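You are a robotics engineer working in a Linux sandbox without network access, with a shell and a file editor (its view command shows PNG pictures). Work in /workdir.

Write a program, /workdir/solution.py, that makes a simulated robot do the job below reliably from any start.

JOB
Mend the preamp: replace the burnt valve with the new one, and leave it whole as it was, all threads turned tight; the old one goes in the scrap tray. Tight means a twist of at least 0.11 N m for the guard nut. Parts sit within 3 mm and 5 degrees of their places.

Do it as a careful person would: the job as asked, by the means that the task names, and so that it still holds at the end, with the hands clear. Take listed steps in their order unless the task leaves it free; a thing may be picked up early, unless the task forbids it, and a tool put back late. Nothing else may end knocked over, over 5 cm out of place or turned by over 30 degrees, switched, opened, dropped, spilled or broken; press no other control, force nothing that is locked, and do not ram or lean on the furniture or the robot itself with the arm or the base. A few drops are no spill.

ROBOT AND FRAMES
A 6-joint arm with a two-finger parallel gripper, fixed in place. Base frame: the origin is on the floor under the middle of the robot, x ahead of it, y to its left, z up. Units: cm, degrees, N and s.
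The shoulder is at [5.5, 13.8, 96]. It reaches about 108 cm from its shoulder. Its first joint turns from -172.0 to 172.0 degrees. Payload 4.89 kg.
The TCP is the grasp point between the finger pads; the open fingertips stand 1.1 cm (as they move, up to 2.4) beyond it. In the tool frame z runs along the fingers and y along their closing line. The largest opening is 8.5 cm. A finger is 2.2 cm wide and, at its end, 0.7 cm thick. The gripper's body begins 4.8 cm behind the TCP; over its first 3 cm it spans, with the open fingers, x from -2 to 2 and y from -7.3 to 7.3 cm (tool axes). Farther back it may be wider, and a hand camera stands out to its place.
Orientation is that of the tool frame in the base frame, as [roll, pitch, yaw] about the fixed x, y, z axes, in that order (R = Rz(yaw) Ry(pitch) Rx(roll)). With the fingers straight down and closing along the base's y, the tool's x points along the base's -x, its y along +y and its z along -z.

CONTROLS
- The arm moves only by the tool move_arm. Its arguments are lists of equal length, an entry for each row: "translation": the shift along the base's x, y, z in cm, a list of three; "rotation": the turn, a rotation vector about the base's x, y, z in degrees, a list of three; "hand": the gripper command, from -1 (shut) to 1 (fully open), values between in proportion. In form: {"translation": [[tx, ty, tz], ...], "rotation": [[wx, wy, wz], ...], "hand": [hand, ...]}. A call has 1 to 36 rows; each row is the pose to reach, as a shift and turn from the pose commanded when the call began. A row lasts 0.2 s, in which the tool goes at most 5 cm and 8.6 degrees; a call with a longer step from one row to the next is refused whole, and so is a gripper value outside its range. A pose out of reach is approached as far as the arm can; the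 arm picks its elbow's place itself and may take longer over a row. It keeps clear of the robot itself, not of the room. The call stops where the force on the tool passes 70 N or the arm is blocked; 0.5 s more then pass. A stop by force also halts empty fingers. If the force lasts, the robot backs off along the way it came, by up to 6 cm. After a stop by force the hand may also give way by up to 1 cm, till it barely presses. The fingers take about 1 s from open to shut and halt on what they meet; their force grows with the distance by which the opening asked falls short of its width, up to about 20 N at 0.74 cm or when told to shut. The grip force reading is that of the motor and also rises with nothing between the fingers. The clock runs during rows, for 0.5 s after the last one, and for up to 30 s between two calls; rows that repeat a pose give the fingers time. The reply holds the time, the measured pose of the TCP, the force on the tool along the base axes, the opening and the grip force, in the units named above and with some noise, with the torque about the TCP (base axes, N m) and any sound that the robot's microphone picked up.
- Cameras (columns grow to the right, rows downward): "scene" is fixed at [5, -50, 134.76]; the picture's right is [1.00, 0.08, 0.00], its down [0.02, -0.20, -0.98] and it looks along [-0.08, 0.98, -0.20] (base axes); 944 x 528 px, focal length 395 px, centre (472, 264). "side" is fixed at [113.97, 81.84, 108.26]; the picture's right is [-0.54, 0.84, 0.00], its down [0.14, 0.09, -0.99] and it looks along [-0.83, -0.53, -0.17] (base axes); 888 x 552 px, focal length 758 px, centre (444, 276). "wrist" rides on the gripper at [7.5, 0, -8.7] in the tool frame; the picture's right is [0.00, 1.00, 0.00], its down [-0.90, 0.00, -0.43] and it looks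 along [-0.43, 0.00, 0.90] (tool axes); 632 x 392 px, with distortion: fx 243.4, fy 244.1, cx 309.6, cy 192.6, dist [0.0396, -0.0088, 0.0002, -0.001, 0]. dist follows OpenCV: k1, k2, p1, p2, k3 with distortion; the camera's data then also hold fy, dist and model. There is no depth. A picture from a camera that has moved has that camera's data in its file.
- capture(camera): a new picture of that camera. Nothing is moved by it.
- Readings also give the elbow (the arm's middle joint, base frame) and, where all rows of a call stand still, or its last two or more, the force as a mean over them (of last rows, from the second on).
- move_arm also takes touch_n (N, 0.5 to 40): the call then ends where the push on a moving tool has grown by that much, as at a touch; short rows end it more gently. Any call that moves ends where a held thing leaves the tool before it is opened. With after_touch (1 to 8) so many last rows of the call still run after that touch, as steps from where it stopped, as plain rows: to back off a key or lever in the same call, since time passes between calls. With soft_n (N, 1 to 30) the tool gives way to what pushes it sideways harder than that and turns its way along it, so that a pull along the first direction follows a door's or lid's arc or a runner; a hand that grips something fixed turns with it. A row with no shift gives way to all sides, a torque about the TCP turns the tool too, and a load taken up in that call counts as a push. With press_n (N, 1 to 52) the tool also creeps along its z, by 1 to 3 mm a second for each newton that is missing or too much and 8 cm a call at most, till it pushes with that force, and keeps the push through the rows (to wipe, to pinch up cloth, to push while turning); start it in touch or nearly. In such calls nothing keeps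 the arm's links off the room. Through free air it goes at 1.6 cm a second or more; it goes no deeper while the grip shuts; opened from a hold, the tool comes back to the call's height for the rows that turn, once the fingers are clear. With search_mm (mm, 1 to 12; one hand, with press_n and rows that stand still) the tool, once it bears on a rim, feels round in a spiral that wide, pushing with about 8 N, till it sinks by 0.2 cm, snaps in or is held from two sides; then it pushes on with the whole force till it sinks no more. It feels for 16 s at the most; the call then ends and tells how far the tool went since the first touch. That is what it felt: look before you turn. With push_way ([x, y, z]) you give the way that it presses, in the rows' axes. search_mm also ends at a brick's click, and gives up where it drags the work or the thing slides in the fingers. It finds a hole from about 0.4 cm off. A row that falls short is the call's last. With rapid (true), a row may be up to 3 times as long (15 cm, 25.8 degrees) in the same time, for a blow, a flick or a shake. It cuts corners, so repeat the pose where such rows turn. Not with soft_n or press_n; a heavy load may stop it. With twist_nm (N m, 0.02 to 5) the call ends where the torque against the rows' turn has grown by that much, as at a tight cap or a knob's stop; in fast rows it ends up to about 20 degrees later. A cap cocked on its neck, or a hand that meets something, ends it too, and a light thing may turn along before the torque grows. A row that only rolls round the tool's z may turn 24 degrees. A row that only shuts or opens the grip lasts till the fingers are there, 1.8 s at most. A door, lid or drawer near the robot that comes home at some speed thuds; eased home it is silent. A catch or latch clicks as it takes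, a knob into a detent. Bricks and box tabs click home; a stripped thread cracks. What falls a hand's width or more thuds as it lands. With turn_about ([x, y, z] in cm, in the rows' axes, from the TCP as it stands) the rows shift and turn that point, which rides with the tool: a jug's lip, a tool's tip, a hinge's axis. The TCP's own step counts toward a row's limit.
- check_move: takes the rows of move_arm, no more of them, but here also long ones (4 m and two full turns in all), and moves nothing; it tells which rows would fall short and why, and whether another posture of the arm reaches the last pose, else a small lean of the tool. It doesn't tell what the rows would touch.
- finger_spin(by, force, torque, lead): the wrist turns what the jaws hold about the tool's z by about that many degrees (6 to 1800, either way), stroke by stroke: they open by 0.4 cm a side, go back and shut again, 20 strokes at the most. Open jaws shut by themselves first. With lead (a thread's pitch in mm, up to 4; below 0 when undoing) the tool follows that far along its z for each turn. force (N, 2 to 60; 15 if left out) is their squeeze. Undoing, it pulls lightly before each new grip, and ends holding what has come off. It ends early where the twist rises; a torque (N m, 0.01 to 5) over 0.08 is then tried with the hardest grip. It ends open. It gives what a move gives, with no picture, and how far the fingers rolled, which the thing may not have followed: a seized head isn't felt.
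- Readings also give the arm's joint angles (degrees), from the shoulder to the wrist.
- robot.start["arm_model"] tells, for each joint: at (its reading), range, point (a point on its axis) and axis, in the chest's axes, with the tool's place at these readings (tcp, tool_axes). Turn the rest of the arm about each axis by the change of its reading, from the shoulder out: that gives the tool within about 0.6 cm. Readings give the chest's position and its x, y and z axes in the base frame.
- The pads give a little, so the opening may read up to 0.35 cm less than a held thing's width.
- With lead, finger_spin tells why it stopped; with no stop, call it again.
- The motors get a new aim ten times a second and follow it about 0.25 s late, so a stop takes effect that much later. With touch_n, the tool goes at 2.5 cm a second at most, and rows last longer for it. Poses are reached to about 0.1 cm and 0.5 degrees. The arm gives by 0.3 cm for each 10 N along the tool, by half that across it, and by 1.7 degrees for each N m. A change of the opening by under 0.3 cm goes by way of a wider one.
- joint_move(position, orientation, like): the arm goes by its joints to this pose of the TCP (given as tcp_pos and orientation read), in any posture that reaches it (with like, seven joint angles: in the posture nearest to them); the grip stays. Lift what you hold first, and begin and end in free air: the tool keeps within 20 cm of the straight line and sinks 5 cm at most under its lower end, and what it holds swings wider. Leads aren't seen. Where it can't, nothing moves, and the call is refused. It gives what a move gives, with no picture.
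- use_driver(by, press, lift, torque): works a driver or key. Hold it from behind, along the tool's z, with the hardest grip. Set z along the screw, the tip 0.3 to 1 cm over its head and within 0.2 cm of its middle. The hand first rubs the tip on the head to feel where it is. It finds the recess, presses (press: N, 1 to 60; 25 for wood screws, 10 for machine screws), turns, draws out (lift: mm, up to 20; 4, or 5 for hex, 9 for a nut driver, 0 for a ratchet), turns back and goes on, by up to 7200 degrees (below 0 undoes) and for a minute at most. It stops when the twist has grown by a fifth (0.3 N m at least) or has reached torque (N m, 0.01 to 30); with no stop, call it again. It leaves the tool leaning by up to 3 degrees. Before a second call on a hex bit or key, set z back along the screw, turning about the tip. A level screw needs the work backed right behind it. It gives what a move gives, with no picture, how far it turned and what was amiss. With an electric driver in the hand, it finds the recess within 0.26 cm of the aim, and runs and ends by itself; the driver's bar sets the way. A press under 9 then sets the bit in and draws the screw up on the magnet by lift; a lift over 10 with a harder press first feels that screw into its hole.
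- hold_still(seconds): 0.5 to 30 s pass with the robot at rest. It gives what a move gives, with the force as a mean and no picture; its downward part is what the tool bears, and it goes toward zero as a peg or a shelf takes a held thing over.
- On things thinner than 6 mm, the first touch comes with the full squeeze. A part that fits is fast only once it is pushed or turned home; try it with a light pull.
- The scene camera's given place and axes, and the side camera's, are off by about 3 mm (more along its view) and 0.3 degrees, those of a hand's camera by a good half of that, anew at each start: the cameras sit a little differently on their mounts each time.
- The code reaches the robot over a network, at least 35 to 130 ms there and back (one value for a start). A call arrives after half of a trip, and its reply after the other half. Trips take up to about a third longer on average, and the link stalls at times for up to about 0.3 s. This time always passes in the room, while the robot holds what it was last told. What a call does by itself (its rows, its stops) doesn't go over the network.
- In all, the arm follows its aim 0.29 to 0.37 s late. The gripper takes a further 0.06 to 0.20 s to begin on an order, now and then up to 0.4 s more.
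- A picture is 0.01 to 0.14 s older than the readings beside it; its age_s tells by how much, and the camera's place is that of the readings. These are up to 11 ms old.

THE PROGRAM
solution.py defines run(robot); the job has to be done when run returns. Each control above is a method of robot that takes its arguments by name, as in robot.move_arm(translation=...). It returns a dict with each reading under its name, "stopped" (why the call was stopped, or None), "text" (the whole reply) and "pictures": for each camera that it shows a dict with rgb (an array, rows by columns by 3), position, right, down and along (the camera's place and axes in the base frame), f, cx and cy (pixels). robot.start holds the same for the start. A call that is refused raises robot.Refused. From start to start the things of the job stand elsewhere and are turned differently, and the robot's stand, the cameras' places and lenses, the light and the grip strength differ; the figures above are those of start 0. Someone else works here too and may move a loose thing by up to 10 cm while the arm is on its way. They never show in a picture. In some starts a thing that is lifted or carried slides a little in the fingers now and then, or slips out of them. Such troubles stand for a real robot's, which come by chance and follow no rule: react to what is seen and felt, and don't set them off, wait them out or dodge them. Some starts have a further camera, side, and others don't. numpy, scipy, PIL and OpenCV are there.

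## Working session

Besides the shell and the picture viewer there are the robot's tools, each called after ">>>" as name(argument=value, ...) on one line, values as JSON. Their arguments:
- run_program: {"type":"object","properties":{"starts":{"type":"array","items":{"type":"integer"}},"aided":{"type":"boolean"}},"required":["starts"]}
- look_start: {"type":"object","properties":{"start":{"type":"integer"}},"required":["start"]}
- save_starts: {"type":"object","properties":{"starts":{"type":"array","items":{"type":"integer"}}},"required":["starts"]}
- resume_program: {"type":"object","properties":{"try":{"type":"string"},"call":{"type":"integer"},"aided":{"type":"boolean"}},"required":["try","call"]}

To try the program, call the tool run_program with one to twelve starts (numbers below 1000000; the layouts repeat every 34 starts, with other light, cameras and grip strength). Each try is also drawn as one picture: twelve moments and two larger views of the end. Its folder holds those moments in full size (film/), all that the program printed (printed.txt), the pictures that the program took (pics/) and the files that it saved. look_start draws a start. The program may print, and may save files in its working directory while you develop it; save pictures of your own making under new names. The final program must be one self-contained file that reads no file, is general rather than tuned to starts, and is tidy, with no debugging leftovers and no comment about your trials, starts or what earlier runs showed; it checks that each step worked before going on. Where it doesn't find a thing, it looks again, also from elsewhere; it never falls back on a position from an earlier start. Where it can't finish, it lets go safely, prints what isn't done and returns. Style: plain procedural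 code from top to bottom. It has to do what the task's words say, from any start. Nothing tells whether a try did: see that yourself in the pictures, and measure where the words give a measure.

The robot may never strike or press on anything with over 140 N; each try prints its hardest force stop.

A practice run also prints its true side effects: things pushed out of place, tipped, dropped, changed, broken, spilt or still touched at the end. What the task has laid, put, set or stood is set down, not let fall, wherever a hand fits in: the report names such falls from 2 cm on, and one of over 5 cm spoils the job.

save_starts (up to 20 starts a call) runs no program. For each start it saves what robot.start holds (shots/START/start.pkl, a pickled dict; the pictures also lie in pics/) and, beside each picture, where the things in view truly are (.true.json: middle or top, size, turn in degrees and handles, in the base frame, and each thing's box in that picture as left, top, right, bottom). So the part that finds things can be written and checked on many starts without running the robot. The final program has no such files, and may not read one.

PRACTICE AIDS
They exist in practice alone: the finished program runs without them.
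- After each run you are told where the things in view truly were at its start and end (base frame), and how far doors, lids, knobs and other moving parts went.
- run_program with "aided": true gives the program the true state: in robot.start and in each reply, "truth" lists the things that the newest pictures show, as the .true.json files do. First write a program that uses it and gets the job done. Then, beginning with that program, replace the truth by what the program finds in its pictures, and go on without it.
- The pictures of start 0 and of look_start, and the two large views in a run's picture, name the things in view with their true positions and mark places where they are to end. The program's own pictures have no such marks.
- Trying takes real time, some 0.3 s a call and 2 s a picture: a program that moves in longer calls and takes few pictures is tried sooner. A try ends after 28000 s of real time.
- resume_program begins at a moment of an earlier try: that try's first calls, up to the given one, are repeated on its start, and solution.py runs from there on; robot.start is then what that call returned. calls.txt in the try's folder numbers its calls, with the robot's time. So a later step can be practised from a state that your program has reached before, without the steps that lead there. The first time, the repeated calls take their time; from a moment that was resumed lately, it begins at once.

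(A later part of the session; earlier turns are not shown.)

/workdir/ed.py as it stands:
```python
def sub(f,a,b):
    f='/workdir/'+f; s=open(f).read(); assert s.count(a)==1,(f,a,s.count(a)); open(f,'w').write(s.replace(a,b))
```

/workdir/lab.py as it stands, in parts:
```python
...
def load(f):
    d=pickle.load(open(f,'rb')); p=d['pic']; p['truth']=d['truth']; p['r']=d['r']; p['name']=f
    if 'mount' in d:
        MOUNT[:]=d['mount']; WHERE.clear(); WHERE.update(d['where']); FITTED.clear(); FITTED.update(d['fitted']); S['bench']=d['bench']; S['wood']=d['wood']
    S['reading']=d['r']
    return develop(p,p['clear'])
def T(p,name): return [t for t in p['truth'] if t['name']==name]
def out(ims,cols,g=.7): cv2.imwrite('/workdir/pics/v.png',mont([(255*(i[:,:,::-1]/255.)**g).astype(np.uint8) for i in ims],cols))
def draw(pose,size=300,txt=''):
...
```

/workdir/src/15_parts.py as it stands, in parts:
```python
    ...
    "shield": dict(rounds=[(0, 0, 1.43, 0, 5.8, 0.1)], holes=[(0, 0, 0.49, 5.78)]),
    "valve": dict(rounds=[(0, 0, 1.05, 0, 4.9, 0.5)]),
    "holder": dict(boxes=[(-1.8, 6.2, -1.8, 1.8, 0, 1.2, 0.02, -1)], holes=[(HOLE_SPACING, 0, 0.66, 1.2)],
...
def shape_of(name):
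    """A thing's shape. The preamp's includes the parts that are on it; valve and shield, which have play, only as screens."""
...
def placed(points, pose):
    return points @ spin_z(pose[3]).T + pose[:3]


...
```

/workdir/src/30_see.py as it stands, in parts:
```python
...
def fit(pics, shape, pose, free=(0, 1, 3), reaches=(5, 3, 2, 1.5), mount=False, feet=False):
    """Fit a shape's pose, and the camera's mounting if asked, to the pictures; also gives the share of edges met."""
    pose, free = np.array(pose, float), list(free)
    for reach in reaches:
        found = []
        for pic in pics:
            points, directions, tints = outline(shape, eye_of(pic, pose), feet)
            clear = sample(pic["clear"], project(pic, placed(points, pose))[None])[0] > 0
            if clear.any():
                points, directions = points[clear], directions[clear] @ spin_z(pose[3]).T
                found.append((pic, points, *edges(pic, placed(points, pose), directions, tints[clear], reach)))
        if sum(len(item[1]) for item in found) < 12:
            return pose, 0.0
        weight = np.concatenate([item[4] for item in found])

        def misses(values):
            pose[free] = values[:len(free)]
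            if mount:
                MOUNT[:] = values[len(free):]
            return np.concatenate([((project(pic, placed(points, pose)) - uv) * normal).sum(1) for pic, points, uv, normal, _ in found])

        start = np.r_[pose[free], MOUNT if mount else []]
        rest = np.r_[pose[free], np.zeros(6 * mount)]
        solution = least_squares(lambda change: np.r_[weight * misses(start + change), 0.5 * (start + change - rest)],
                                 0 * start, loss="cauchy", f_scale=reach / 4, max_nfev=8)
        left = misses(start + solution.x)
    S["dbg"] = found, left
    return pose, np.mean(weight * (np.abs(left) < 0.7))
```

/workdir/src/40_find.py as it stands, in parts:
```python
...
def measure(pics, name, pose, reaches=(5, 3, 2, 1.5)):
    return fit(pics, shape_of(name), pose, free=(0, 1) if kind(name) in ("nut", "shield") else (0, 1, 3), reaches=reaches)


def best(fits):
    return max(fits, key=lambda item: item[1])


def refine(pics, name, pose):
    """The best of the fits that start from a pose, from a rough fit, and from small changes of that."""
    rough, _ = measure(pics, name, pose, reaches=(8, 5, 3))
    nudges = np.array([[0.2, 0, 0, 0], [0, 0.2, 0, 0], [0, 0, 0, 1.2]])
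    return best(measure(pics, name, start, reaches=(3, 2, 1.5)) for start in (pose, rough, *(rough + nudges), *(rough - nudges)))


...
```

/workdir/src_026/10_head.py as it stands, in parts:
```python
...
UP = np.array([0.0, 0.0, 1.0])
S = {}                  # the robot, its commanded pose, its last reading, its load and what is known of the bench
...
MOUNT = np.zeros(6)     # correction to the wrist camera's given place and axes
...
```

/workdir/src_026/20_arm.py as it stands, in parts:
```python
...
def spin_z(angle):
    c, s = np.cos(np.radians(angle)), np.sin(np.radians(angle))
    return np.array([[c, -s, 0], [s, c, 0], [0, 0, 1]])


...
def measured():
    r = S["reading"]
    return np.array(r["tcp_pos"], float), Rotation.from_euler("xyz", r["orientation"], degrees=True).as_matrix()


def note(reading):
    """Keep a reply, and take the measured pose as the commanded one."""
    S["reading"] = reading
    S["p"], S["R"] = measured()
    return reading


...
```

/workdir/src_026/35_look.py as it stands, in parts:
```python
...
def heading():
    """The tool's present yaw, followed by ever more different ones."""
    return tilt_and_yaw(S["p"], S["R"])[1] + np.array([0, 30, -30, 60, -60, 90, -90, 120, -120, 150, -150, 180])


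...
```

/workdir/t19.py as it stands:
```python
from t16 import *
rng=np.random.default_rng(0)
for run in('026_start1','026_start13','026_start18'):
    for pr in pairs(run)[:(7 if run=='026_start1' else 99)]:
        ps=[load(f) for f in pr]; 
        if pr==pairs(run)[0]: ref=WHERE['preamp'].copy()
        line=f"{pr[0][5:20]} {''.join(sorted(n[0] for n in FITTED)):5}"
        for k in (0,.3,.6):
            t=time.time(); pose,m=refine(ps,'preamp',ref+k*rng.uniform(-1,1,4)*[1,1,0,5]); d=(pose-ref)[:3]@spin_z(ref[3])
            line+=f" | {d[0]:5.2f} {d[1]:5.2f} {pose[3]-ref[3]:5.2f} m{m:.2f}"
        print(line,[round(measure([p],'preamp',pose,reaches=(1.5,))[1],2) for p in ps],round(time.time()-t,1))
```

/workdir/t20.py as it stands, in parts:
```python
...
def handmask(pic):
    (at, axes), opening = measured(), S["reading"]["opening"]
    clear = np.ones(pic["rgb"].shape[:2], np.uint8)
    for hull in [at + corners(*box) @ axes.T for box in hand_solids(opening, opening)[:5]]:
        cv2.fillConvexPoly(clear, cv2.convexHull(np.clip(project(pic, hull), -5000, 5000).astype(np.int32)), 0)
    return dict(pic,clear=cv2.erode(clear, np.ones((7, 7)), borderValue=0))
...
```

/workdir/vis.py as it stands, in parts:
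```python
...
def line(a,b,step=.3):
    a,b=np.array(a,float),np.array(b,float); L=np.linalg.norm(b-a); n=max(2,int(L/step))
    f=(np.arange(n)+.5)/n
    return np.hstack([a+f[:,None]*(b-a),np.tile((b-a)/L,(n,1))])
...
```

View /workdir/pics/v.png

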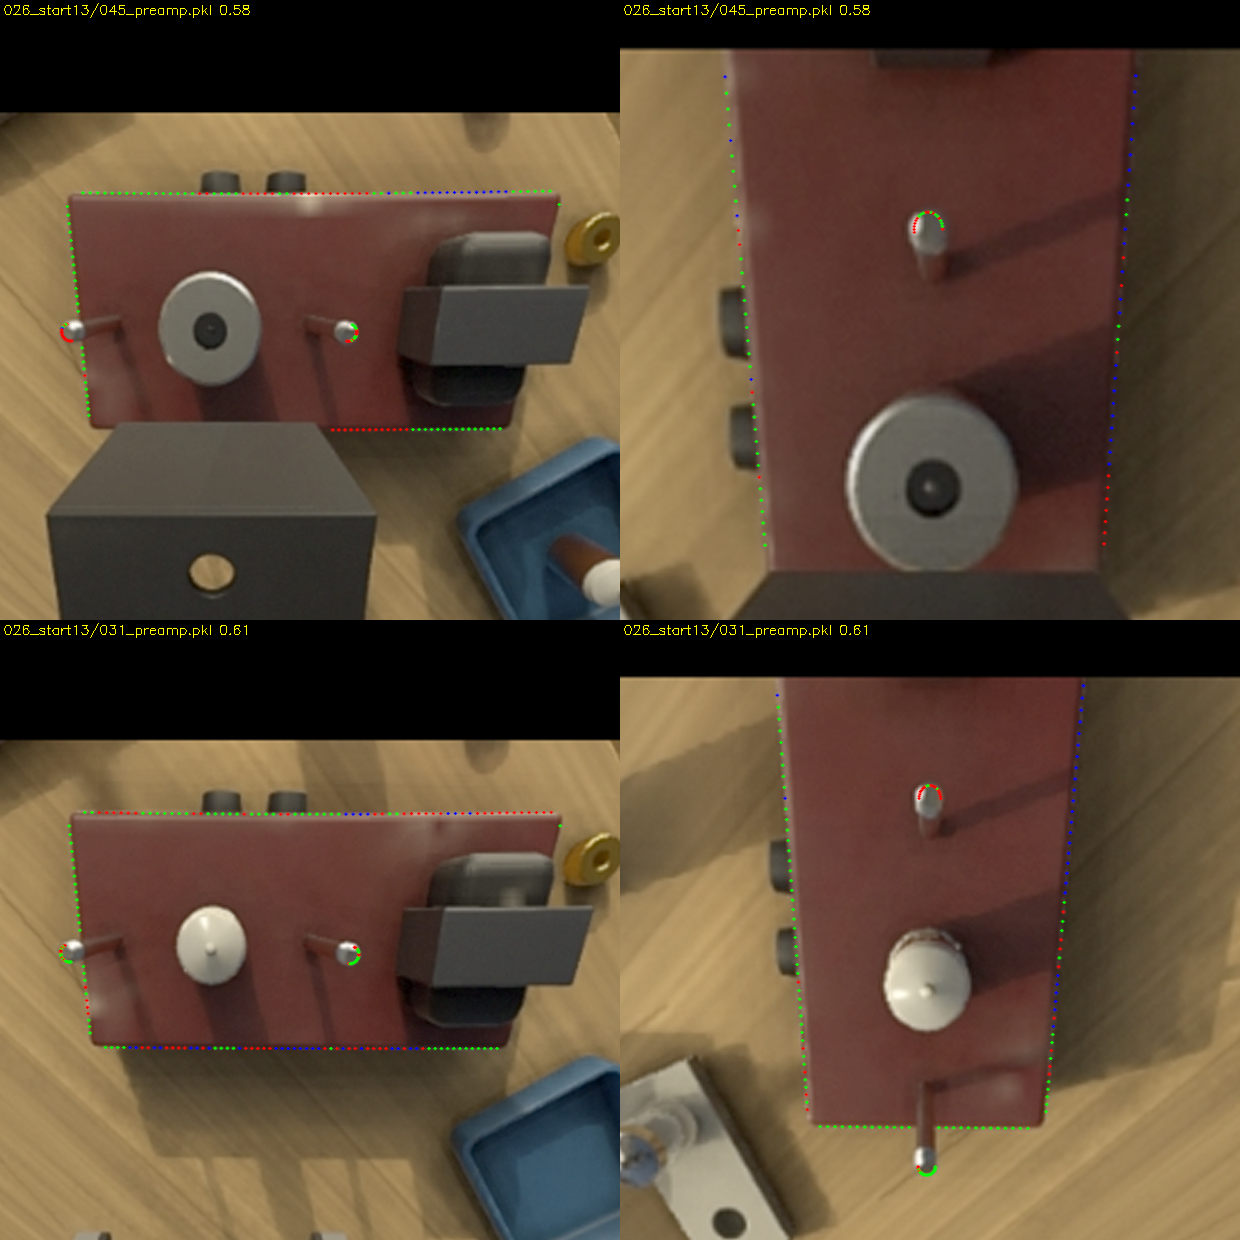

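```bash
cd /workdir && python3 - <<'E'
from ed import sub
sub('src/30_see.py','''    """Fit a shape's pose, and the camera's mounting if asked, to the pictures; also gives the share of edges met."""
    pose, free = np.array(pose, float), list(free)
    for reach in reaches:
        found = []
''','''    """Fit a shape's pose, and the camera's mounting if asked, to the pictures.

    Also gives a merit: the geometric mean of the shares of lengthwise and of crosswise edges that are met.
    """
    pose, free = np.array(pose, float), list(free)
    for reach in reaches:
        found, lengthwise = [], []
''')
sub('src/30_see.py','''                points, directions = points[clear], directions[clear] @ spin_z(pose[3]).T
''','''                lengthwise += list(np.abs(directions[clear, 0]) > 0.7)
                points, directions = points[clear], directions[clear] @ spin_z(pose[3]).T
''')
sub('src/30_see.py','if sum(len(item[1]) for item in found) < 12:','if len(lengthwise) < 12:')
sub('src/30_see.py','''    return pose, np.mean(weight * (np.abs(left) < 0.7))''','''    met, lengthwise = weight * (np.abs(left) < 0.7), np.array(lengthwise)
    return pose, np.sqrt(np.prod([np.r_[met[way], met.mean()].mean() for way in (lengthwise, ~lengthwise)]))''')
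sub('src/40_find.py','''    nudges = np.array([[0.2, 0, 0, 0], [0, 0.2, 0, 0], [0, 0, 0, 1.2]])
    return best(measure(pics, name, start, reaches=(3, 2, 1.5)) for start in (pose, rough, *(rough + nudges), *(rough - nudges)))''','''    nudges = [(0, 0, 0), (0, 0.2, 0), (0, -0.2, 0), (0, 0, 1.2), (0, 0, -1.2)] + [(x, 0, 0) for x in (-0.9, -0.55, -0.2, 0.2, 0.55, 0.9)]
    starts = [np.r_[placed(np.array([x, y, 0]), rough), rough[3] + yaw] for x, y, yaw in nudges]
    return best(measure(pics, name, start, reaches=(3, 2, 1.5)) for start in (pose, *starts))''')
sub('t19.py','(0,.3,.6)','(0,.5,1)')
sub('t19.py',"[round(measure([p],'preamp',pose,reaches=(1.5,))[1],2) for p in ps]","np.round([measure([p],'preamp',pose,reaches=(1.5,))[1] for p in ps],2),np.round([refine(ps,'preamp',np.r_[placed(np.array([x,0,0]),ref),ref[3]])[1] for x in(-3,3)],2)")
sub('lab.py',"    S['reading']=d['r']\n","    note(d['r'])\n")
E
python3 t19.py; python3 t20.py 026_start1 026_start13 026_start18
```

```text
026_start1/015_ bgios | -0.00  0.01  0.05 m0.87 | -0.00  0.01  0.05 m0.87 | -0.00  0.01  0.05 m0.87 [0.87 0.89] [0.19 0.25] 3.9
026_start1/019_ bgis  |  0.00  0.01  0.01 m0.95 |  0.00  0.01  0.01 m0.95 | -0.00 -1.07 -0.01 m0.12 [0.12 0.12] [0.23 0.32] 3.4
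026_start1/023_ bgs   | -0.00 -0.01  0.02 m0.92 | -0.00 -0.01  0.02 m0.92 | -0.00 -0.01  0.02 m0.92 [0.92 0.96] [0.2  0.31] 3.0
026_start1/027_ bs    | -0.06  0.02  0.02 m0.79 | -0.06  0.03  0.03 m0.78 | -0.06  0.03  0.03 m0.79 [0.86 0.73] [0.32 0.38] 2.8
026_start1/031_ b     | -0.03  0.01 -0.06 m0.89 | -0.03  0.01 -0.06 m0.89 | -0.03  0.01 -0.06 m0.89 [0.88 0.91] [0.43 0.42] 2.9
026_start1/036_       | -0.01  0.01  0.02 m0.90 | -0.01  0.01  0.01 m0.90 | -0.01  0.01  0.01 m0.90 [0.89 0.95] [0.23 0.41] 3.3
026_start1/040_ n     | -0.03 -0.01 -0.00 m0.90 | -0.03 -0.01  0.00 m0.90 | -0.03 -0.01 -0.00 m0.90 [0.88 0.9 ] [0.31 0.38] 2.8
026_start13/015 bgios | -0.01 -0.02  0.02 m0.74 | -0.01 -0.02  0.02 m0.73 | -0.01 -0.02  0.02 m0.72 [0.71 0.76] [0.16 0.13] 3.6
026_start13/019 bgis  | -0.00 -0.02  0.04 m0.77 | -0.00 -0.02  0.04 m0.77 | -0.00 -0.02  0.04 m0.77 [0.74 0.84] [0.19 0.14] 3.7
026_start13/023 bgs   | -0.01 -0.03  0.09 m0.79 | -0.01 -0.03  0.08 m0.79 | -0.01 -0.03  0.03 m0.77 [0.77 0.8 ] [0.26 0.13] 3.5
026_start13/027 bs    | -0.03 -0.02 -0.03 m0.65 | -0.03 -0.02 -0.03 m0.64 | -0.03 -0.02  0.00 m0.64 [0.58 0.76] [0.21 0.2 ] 3.0
026_start13/031 b     | -0.03  0.01  0.12 m0.69 | -0.03  0.02  0.17 m0.69 | -0.03  0.01  0.11 m0.70 [0.6  0.76] [0.21 0.25] 3.3
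026_start13/036       | -0.01  0.01 -0.10 m0.72 | -0.01  0.02 -0.09 m0.72 | -0.01  0.00  0.01 m0.71 [0.68 0.75] [0.21 0.28] 3.5
026_start13/040 n     | -0.02  0.00  0.14 m0.71 | -0.02 -0.00  0.16 m0.71 | -0.02 -0.00  0.15 m0.71 [0.69 0.73] [0.24 0.3 ] 3.0
026_start13/045 ns    | -0.01 -0.01  0.08 m0.67 | -0.01 -0.02  0.07 m0.67 | -0.00 -0.01  0.08 m0.67 [0.66 0.61] [0.29 0.28] 2.8
026_start13/050 gns   | -0.01 -0.02  0.03 m0.79 | -0.01 -0.02  0.03 m0.78 | -0.01 -0.02  0.03 m0.78 [0.77 0.86] [0.2  0.15] 3.8
026_start13/054 gns   | -0.05 -0.05  0.08 m0.68 | -0.05 -0.05  0.09 m0.68 | -0.05 -0.05  0.10 m0.67 [0.62 0.67] [0.26 0.17] 4.0
026_start13/059 gins  | -0.03 -0.05 -0.06 m0.65 | -0.03 -0.05 -0.06 m0.65 | -0.03 -0.05 -0.08 m0.64 [0.63 0.64] [0.13 0.14] 3.8
026_start13/063 gins  | -0.01 -0.05 -0.10 m0.58 | -0.01 -0.05 -0.11 m0.56 | -0.01 -0.05 -0.11 m0.58 [0.57 0.56] [0.13 0.12] 4.2
026_start18/015 bgios |  0.02 -0.01  0.08 m0.77 |  0.02 -0.01  0.07 m0.76 |  0.02 -0.01  0.07 m0.76 [0.79 0.77] [0.14 0.25] 3.4
026_start18/019 bgis  |  0.01 -0.03  0.06 m0.81 |  0.01 -0.03  0.07 m0.81 |  0.01 -0.03  0.06 m0.81 [0.88 0.87] [0.16 0.25] 3.5
026_start18/023 bgs   |  0.01 -0.02  0.02 m0.87 |  0.01 -0.02  0.03 m0.86 |  0.01 -0.02  0.02 m0.87 [0.8  0.93] [0.26 0.29] 3.5
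026_start18/027 bs    | -0.01 -0.02  0.03 m0.78 | -0.01 -0.02  0.03 m0.78 | -0.01 -0.02  0.07 m0.79 [0.82 0.77] [0.38 0.36] 3.0
026_start18/031 b     |  0.00 -0.02  0.13 m0.77 | -0.00 -0.02  0.13 m0.78 |  0.00 -0.02  0.13 m0.78 [0.82 0.72] [0.33 0.35] 3.2
026_start18/036       | -0.00 -0.00  0.07 m0.83 | -0.00 -0.00  0.06 m0.83 | -0.01 -0.00  0.07 m0.82 [0.85 0.89] [0.28 0.36] 3.2
026_start18/040 n     | -0.01 -0.03  0.19 m0.79 | -0.01 -0.03  0.20 m0.78 | -0.01 -0.03  0.19 m0.78 [0.81 0.79] [0.34 0.42] 2.9
026_start18/045 ns    | -0.03 -0.00  0.14 m0.85 | -0.03 -0.01  0.13 m0.85 | -0.03 -0.00  0.14 m0.85 [0.83 0.87] [0.39 0.37] 2.6
026_start18/050 gns   | -0.14 -0.01  0.02 m0.59 | -0.14 -0.02 -0.01 m0.59 | -0.14 -0.01  0.01 m0.58 [0.65 0.54] [0.2  0.26] 4.2
026_start18/055 gins  | -0.15 -0.02 -0.04 m0.54 | -0.16 -0.02 -0.04 m0.53 | -0.07 -0.02 -0.03 m0.50 [0.51 0.49] [0.13 0.25] 3.7
026_start1 033_tray burnt valve true  0.00 fit  1.03 err  1.03 m 0.69 next 0.34 n 25 dx -0.04
026_start1 036_preamp new valve true -0.01 fit  0.94 err  0.95 m 0.34 next 0.24 n 26 dx 0.04
026_start1 040_preamp valve shield true  0.01 fit -0.02 err -0.03 m 0.43 next 0.14 n 38 dx 0.04
026_start1 046_preamp valve guard true -0.00 fit  0.06 err  0.06 m 0.37 next 0.08 n 58 dx -0.03
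026_start1 048_preamp valve guard true  0.01 fit  0.23 err  0.22 m 0.56 next 0.04 n 50 dx 0.03
026_start1 050_preamp valve guard true  0.07 fit -0.12 err -0.19 m 0.23 next 0.07 n 61 dx 0.07
026_start1 052_preamp valve guard true -0.27 fit -0.32 err -0.05 m 0.54 next 0.04 n 70 dx 0.04
026_start1 054_preamp valve guard true -0.29 fit -0.31 err -0.02 m 0.47 next 0.02 n 72 dx 0.00
026_start1 056_preamp valve guard true -0.92 fit -0.93 err -0.01 m 0.12 next 0.08 n 92 dx -0.03
026_start1 057_None valve guard true -0.85 fit -0.35 err  0.50 m 0.18 next 0.13 n 70 dx -0.05
026_start1 058_None valve guard true -0.95 fit -0.81 err  0.14 m 0.18 next 0.17 n 82 dx -0.05
026_start1 059_None valve guard true -0.88 fit -1.29 err -0.42 m 0.16 next 0.15 n 94 dx -0.08
026_start1 060_None valve guard true -0.98 fit -0.68 err  0.30 m 0.12 next 0.10 n 73 dx -0.07
026_start1 061_None valve guard true -0.95 fit -0.85 err  0.10 m 0.15 next 0.13 n 91 dx -0.04
026_start1 062_None valve guard true -0.91 fit -0.77 err  0.14 m 0.26 next 0.19 n 82 dx -0.07
026_start1 063_None valve guard true -0.90 fit  0.32 err  1.22 m 0.21 next 0.18 n 48 dx -0.05
026_start1 064_None valve guard true -0.94 fit -1.43 err -0.49 m 0.09 next 0.09 n 94 dx -0.10
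026_start1 065_None valve guard true -0.88 fit -0.77 err  0.11 m 0.21 next 0.14 n 75 dx -0.07
026_start1 066_None valve guard true -0.95 fit -0.80 err  0.15 m 0.21 next 0.13 n 91 dx -0.03
026_start1 067_None valve guard true -1.40 fit -1.33 err  0.07 m 0.17 next 0.09 n 94 dx -0.10
026_start1 068_None valve guard true -1.43 fit -1.23 err  0.20 m 0.15 next 0.14 n 94 dx -0.07
026_start1 069_None valve guard true -1.48 fit -1.44 err  0.04 m 0.41 next 0.24 n 94 dx -0.06
026_start1 070_None valve guard true -1.47 fit -1.24 err  0.23 m 0.20 next 0.13 n 94 dx -0.05
026_start1 071_None valve guard true -1.40 fit -1.22 err  0.18 m 0.18 next 0.10 n 93 dx -0.05
026_start13 033_tray burnt valve true -0.02 fit  0.98 err  1.00 m 0.60 next 0.33 n 26 dx -0.14
026_start13 036_preamp new valve true  0.02 fit  1.12 err  1.10 m 0.39 next 0.15 n 25 dx -0.15
026_start13 040_preamp valve shield true  0.04 fit  0.08 err  0.04 m 0.31 next 0.27 n 39 dx -0.06
026_start13 046_preamp valve guard true -0.00 fit  0.12 err  0.12 m 0.39 next 0.04 n 66 dx -0.02
026_start13 050_preamp guard nut true -0.43 fit -0.25 err  0.18 m 0.40 next 0.25 n 32 dx -0.10
026_start13 054_preamp guard nut true  0.04 fit  0.06 err  0.02 m 0.44 next 0.29 n 32 dx -0.04
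026_start13 060_preamp guard nut true  0.38 fit  0.52 err  0.14 m 0.50 next 0.19 n 31 dx -0.12
026_start13 064_preamp guard nut true -0.02 fit  0.12 err  0.14 m 0.52 next 0.21 n 32 dx -0.12
026_start18 033_tray burnt valve true -0.26 fit  0.12 err  0.38 m 0.47 next 0.03 n 28 dx 1.18
026_start18 036_preamp new valve true  0.05 fit  0.74 err  0.69 m 0.56 next 0.34 n 26 dx -0.06
026_start18 040_preamp valve shield true  0.02 fit  0.03 err  0.01 m 0.91 next 0.10 n 38 dx 0.02
026_start18 046_preamp valve guard true -0.03 fit -0.22 err -0.19 m 0.56 next 0.06 n 67 dx 0.00
026_start18 050_preamp guard nut true  0.07 fit -0.17 err -0.25 m 0.46 next 0.14 n 31 dx 0.02
026_start18 056_preamp guard nut true  0.05 fit -0.14 err -0.19 m 0.59 next 0.36 n 32 dx -0.01
```

View /workdir/pics/v.png

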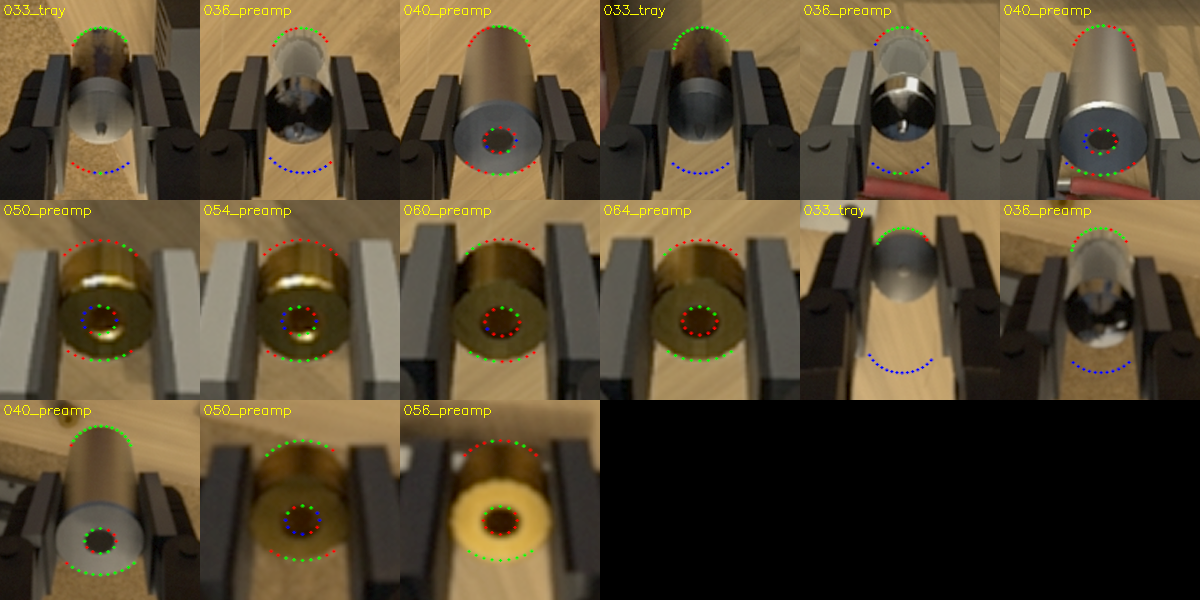

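```bash
cd /workdir && cat > t21.py <<'E'
import sys; sys.argv=sys.argv[:1]
exec(open('t20.py').read().split('ims=[]')[0])
data=[]
for run in('026_start1','026_start13','026_start18'):
  for k in('033_tray','036_preamp','037_preamp'):
    p=handmask(load(f'runs/{run}/{k}.pkl')); at,axes=measured(); t=min([t for t in p['truth'] if t['name'] in('new valve','burnt valve')],key=lambda t:np.linalg.norm(np.array(t['centre'])-at))
    data.append((p,np.r_[np.array(t['centre'])-2.6*UP,0],MOUNT.copy()))
for z0,z1,e in[(1,z,e) for e in(.1,.5,.9) for z in(4.,4.2,4.4,4.6,4.8)]:
    r=[]
    for p,pose,m in data:
        MOUNT[:]=m
        q,mer=best(fit([p],dict(boxes=[],rounds=[(0,0,1.05,z0,z1,e)],holes=[],screens=[]),pose+[0,0,dz,0],free=(1,2),reaches=(3,2,1.5),feet=True) for dz in(-.4,0,.4)); r.append((q[2]-pose[2],mer))
    r=np.array(r); print(z0,z1,e,r[:,0].round(2),r[:,1].round(2),r[:,1].mean().round(2))
E
python3 t21.py
```

```text
1 4.0 0.1 [ 0.    0.55  0.11 -0.29  0.29  0.43 -0.6   0.29  0.02] [0.68 0.79 0.72 0.64 0.55 0.72 0.4  0.85 0.61] 0.66
1 4.2 0.1 [ 0.02  0.01  0.14 -0.29  0.76  0.25 -0.85 -0.35  0.07] [0.9  0.83 0.83 0.65 0.65 0.68 0.33 0.62 0.67] 0.68
1 4.4 0.1 [ 0.27 -0.01  0.19 -0.28  0.33 -0.27 -0.03 -0.36  0.07] [0.77 0.7  1.   0.7  0.56 0.69 0.06 0.58 0.86] 0.66
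1 4.6 0.1 [-0.04 -0.06 -0.11 -0.27 -0.11 -0.19  0.18 -0.23 -0.21] [0.96 0.89 0.9  0.86 0.52 0.94 0.13 0.93 0.81] 0.77
1 4.8 0.1 [ 0.14 -0.05  0.03 -0.35  0.45 -0.35 -0.48 -0.51 -0.05] [0.69 0.59 0.57 0.83 0.42 0.78 0.05 0.88 0.56] 0.6
1 4.0 0.5 [ 0.05 -0.06  0.28 -0.29  0.77 -0.24 -0.33  0.64 -0.06] [0.71 0.59 0.62 0.62 0.49 0.6  0.45 0.55 0.56] 0.58
1 4.2 0.5 [ 0.03  0.6   0.02 -0.29 -0.77  0.48 -0.55  0.41 -0.  ] [0.67 0.8  0.68 0.61 0.53 0.81 0.4  0.77 0.77] 0.67
1 4.4 0.5 [ 0.06  0.06  0.21 -0.29 -0.06  0.29 -0.72 -0.35 -0.16] [0.84 0.64 0.87 0.61 0.58 0.69 0.41 0.63 0.67] 0.66
1 4.6 0.5 [ 0.32 -0.09  0.25 -0.27 -0.37 -0.23 -1.23 -0.35  0.12] [0.71 0.7  0.81 0.64 0.53 0.76 0.03 0.61 0.72] 0.61
1 4.8 0.5 [ 0.04 -0.01 -0.02 -0.23 -0.13 -0.13 -0.91 -0.18 -0.15] [1.   0.97 0.94 0.76 0.48 0.73 0.03 0.89 0.96] 0.75
1 4.0 0.9 [ 0.11 -0.03  0.17 -0.29 -0.06 -0.22 -0.05  0.36  0.01] [0.6  0.59 0.68 0.63 0.47 0.59 0.49 0.53 0.55] 0.57
1 4.2 0.9 [ 0.1  -0.07 -0.01 -0.29  0.51 -0.21 -0.26  0.67 -0.04] [0.64 0.62 0.59 0.61 0.51 0.61 0.54 0.64 0.54] 0.59
1 4.4 0.9 [-0.01  0.66  0.11 -0.29  0.46  0.53 -0.45  0.48  0.01] [0.65 0.75 0.68 0.61 0.59 0.65 0.52 0.79 0.67] 0.66
1 4.6 0.9 [ 0.17  0.46 -0.01 -0.29  0.02  0.35 -0.63 -0.26 -0.08] [0.79 0.67 0.73 0.58 0.62 0.67 0.5  0.66 0.69] 0.66
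1 4.8 0.9 [-0.07 -0.06 -0.02 -0.28 -0.39 -0.25 -0.85 -0.4   0.19] [0.82 0.8  0.73 0.59 0.61 0.56 0.52 0.63 0.71] 0.66
```

```bash
cd /workdir && python3 - <<'E'
import re,numpy as np,pickle,glob
np.set_printoptions(precision=2,suppress=True)
for run in('026_start13','026_start18'):
    ref=pickle.load(open(f'runs/{run}/015_preamp.pkl','rb'))['where']['preamp']; c,s=np.cos(np.radians(ref[3])),np.sin(np.radians(ref[3])); Rz=np.array([[c,-s],[s,c]])
    print(run,ref); cur=ref; line=''
    for l in open(f'runs/{run}/log.txt'):
        if 'STEP' in l: print(line); line=l.split('STEP')[1].split('call')[0]; x0={'inner':-3.6,'outer':3.6}.get(line.split(':')[1].split(' ')[0],0)
        m=re.search(r'locate preamp -> \[(.*?)\]',l)
        if m: cur=np.array(m.group(1).split(),float)
        m=re.search(r'TOUCH.*foot \[(.*?)\]',l)
        if m:
            f=np.array(m.group(1).split(),float); u=lambda p:p[:2]+x0*np.array([np.cos(np.radians(p[3])),np.sin(np.radians(p[3]))])
            d=(u(cur)+f[:2]-u(ref))@Rz; line+=f' ({d[0]:.2f} {d[1]:.2f} h{f[2]:.2f})'
    print(line)
E
```

```text
026_start13 [79.42 41.43 76.    1.31]

 survey: 
 unscrew:outer nut 
 unscrew:inner nut 
 take_off:guard 
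 take_off:shield 
 scrap:burnt valve 
 refit:new valve  (-0.04 0.02 h0.04) (-0.03 0.02 h0.03)
 refit:shield  (0.01 -0.09 h0.76) (-0.02 0.04 h-0.02) (-0.03 0.04 h-0.02)
 refit:guard  (-0.02 -0.02 h0.03) (-0.02 -0.02 h0.01)
 screw_on:inner nut  (-0.02 0.00 h0.88) (0.01 -0.04 h0.88) (-0.01 0.04 h0.89) (-0.06 -0.05 h0.89) (0.01 0.00 h0.90) (0.04 0.00 h0.90) (0.00 0.04 h0.91) (-0.01 0.03 h0.89) (-0.04 0.01 h0.88) (0.02 -0.06 h0.88) (-0.10 -0.03 h1.08) (0.08 0.00 h1.21) (-0.02 -0.10 h1.16) (-0.10 0.14 h1.20) (-0.06 0.09 h1.19) (0.07 0.05 h1.21) (0.06 -0.14 h1.22) (-0.08 -0.01 h0.88) (-0.10 -0.05 h0.89) (-0.03 0.11 h1.21) (0.02 -0.00 h0.49) (0.02 -0.00 h0.49)
 screw_on:outer nut  (-0.04 -0.01 h0.06) (-0.03 -0.03 h0.47) (-0.03 -0.03 h0.47)
026_start18 [ 71.77  53.89  75.97 -59.8 ]

 survey: 
 unscrew:outer nut 
 unscrew:inner nut 
 take_off:guard 
 take_off:shield 
 scrap:burnt valve 
 refit:new valve  (0.01 -0.03 h0.01) (0.00 -0.04 h0.01)
 refit:shield  (-0.11 0.01 h0.78) (-0.09 -0.10 h0.79) (-0.07 -0.04 h0.10) (-0.07 -0.04 h0.10)
 refit:guard  (-0.20 -0.03 h1.10) (-0.06 0.07 h1.09) (-0.12 0.04 h1.14) (-0.09 0.05 h0.68) (-0.21 0.04 h0.87) (-0.12 -0.13 h0.13) (-0.17 -0.14 h0.04)
 screw_on:inner nut  (-0.08 0.06 h0.73) (-0.18 0.01 h0.79) (-0.08 -0.04 h0.75) (-0.26 -0.03 h0.80) (-0.17 -0.14 h0.81) (-0.11 -0.04 h0.76) (-0.20 0.11 h0.80) (-0.21 -0.04 h0.80) (-0.11 0.05 h0.74) (-0.20 0.07 h0.79) (-0.40 0.00 h0.80) (-0.14 0.07 h0.77) (-0.21 -0.07 h0.82) (-0.26 0.05 h0.81) (-0.07 -0.19 h0.80) (-0.03 0.04 h0.48) (-0.03 0.04 h0.48)
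 screw_on:outer nut  (-0.04 0.02 h0.45) (-0.04 0.02 h0.45)
```

```bash
cd /workdir && sed -i 's/"valve": dict(rounds=\[(0, 0, 1.05, 0, 4.9, 0.5)\])/"valve": dict(rounds=[(0, 0, 1.05, 1, 4.6, 0.1)])/' src/15_parts.py && cat > t22.py <<'E'
import sys; sys.argv=sys.argv[:1]
exec(open('t20.py').read().split('ims=[]')[0])
ims=[]
for run in('026_start1','026_start13','026_start18'):
    for l in open(f'runs/{run}/log.txt'):
        m=re.search(r'pic (\d+_\w+) +inhand \[(.*?)\] foot \[(.*?)\]',l)
        if not m or (run=='026_start1' and int(m.group(1)[:3])%3 and int(m.group(1)[:3])>46): continue
        p=handmask(load(f'runs/{run}/{m.group(1)}.pkl')); ih=np.array(m.group(2).split(),float); foot=np.array(m.group(3).split(),float)
        at,axes=measured(); t=min(p['truth'],key=lambda t:np.linalg.norm(np.array(t.get('centre',[0,0,0]))-at-axes@ih)); name=t['name']
        if name!='valve guard': continue
        pose=np.r_[at+axes@foot,heading()[0]]; true=t['centre'][2]-t['size'][2]/2-pose[2]; s=f'{run} {m.group(1)} true {true:5.2f}'
        for feet in(True,False):
            fs=[fit([p],shape_of(name),pose+[0,0,dz,0],free=(0,1,2,3),reaches=(6,4,2,1.5),feet=feet) for dz in np.arange(-1.6,1.3,.4)]
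            q,mer=best(fs); fit([p],shape_of(name),q,reaches=(1.5,),feet=feet)
            s+=f' | {(q-pose)[:3]@spin_z(pose[3])} {q[3]-pose[3]:5.2f} m {mer:.2f}'
        print(s); ims+=draw(q,300,m.group(1))
out(ims[:4]+ims[-4:],4)
E
python3 t22.py; grep -A9 "choose_grip guard" runs/026_start18/log.txt | tail -12 | cut -c1-170
```

```text
026_start1 045_preamp true  0.07 | [ 0.048 -0.07   0.003] -0.17 m 0.64 | [-0.005 -0.054  0.061] -0.16 m 0.71
026_start1 046_preamp true -0.00 | [ 0.049  0.028 -0.032] -0.10 m 0.69 | [ 0.025  0.038 -0.013] -0.28 m 0.76
026_start1 048_preamp true  0.01 | [ 0.043 -0.078 -0.018] -0.15 m 0.64 | [-0.003 -0.066  0.031] -0.15 m 0.73
026_start1 051_preamp true -0.02 | [-0.112 -0.035 -0.023] -0.19 m 0.41 | [-0.162 -0.035  0.02 ] -0.35 m 0.53
026_start1 054_preamp true -0.29 | [ 0.03  -0.011 -0.324] -0.34 m 0.53 | [-0.039 -0.015 -0.278] -0.24 m 0.62
026_start1 057_None true -0.85 | [-0.192  0.067  0.321]  2.21 m 0.27 | [-0.33  -0.104 -0.602]  0.03 m 0.38
026_start1 060_None true -0.98 | [-0.259 -0.082 -0.625]  0.44 m 0.23 | [-0.042 -0.167 -1.184] -0.65 m 0.25
026_start1 063_None true -0.90 | [ 0.14   0.16  -0.378] -0.44 m 0.53 | [ 0.135  0.162 -0.368] -0.53 m 0.39
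026_start1 066_None true -0.95 | [-0.287 -0.124 -0.574] -0.88 m 0.30 | [-0.289 -0.125 -0.566] -0.87 m 0.38
026_start1 069_None true -1.48 | [ 0.077  0.157 -0.785] -0.30 m 0.50 | [-0.185  0.021 -1.294]  0.02 m 0.56
026_start13 045_preamp true -0.04 | [ 0.053  0.052 -0.013]  0.01 m 0.68 | [ 0.047  0.051 -0.007]  0.02 m 0.61
026_start13 046_preamp true -0.00 | [ 0.019 -0.054 -0.022]  0.12 m 0.56 | [-0.006 -0.048  0.013]  0.23 m 0.57
026_start18 045_preamp true -0.01 | [-0.011 -0.085 -0.017]  0.21 m 0.61 | [-0.115 -0.088  0.033]  0.43 m 0.79
026_start18 046_preamp true -0.03 | [ 0.003  0.025 -0.123]  0.23 m 0.58 | [-0.053  0.024 -0.122]  0.26 m 0.58
  842.3         share red 1.0 281
--
  842.3   choose_grip guard -> [0 [-59.74]]
  857.6       * TOUCH  [71.62, 54.05, 86.93] [179.8, -0.2, 120.4] F [-0.6, 0.8, -0.3] w 4.82  foot [-0.04  0.03  1.1 ]
  862.2       * TOUCH  [71.78, 54.02, 86.92] [-180.0, 0.2, 120.4] F [0.9, -0.3, -0.6] w 4.82  foot [ 0.12 -0.04  1.09]
  868.1       * TOUCH  [71.72, 54.06, 86.97] [180.0, 0.2, 120.4] F [0.1, -0.3, 0.4] w 4.82  foot [ 0.06 -0.    1.14]
  878.6       * TOUCH  [71.73, 53.98, 86.51] [179.7, -0.2, 120.4] F [-0.2, -1.3, -1.6] w 4.82  foot [ 0.08 -0.03  0.68]
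  887.5       * TOUCH  [71.66, 54.1, 86.7] [179.7, 0.0, 120.3] F [1.6, -1.1, -1.2] w 4.82  foot [0.02 0.07 0.87]
  899.3       * TOUCH  [71.6, 53.94, 85.96] [-179.9, -0.2, 120.2] F [0.6, 0.1, -1.0] w 4.82  foot [-0.09 -0.09  0.13]
  901.2       * TOUCH  [71.57, 53.98, 85.87] [-179.9, -0.2, 120.3] F [0.5, 0.7, -0.6] w 4.82  foot [-0.12 -0.05  0.04]
  901.2   feel_in -59.74 -> True
  905.8       pic 047_preamp 
```

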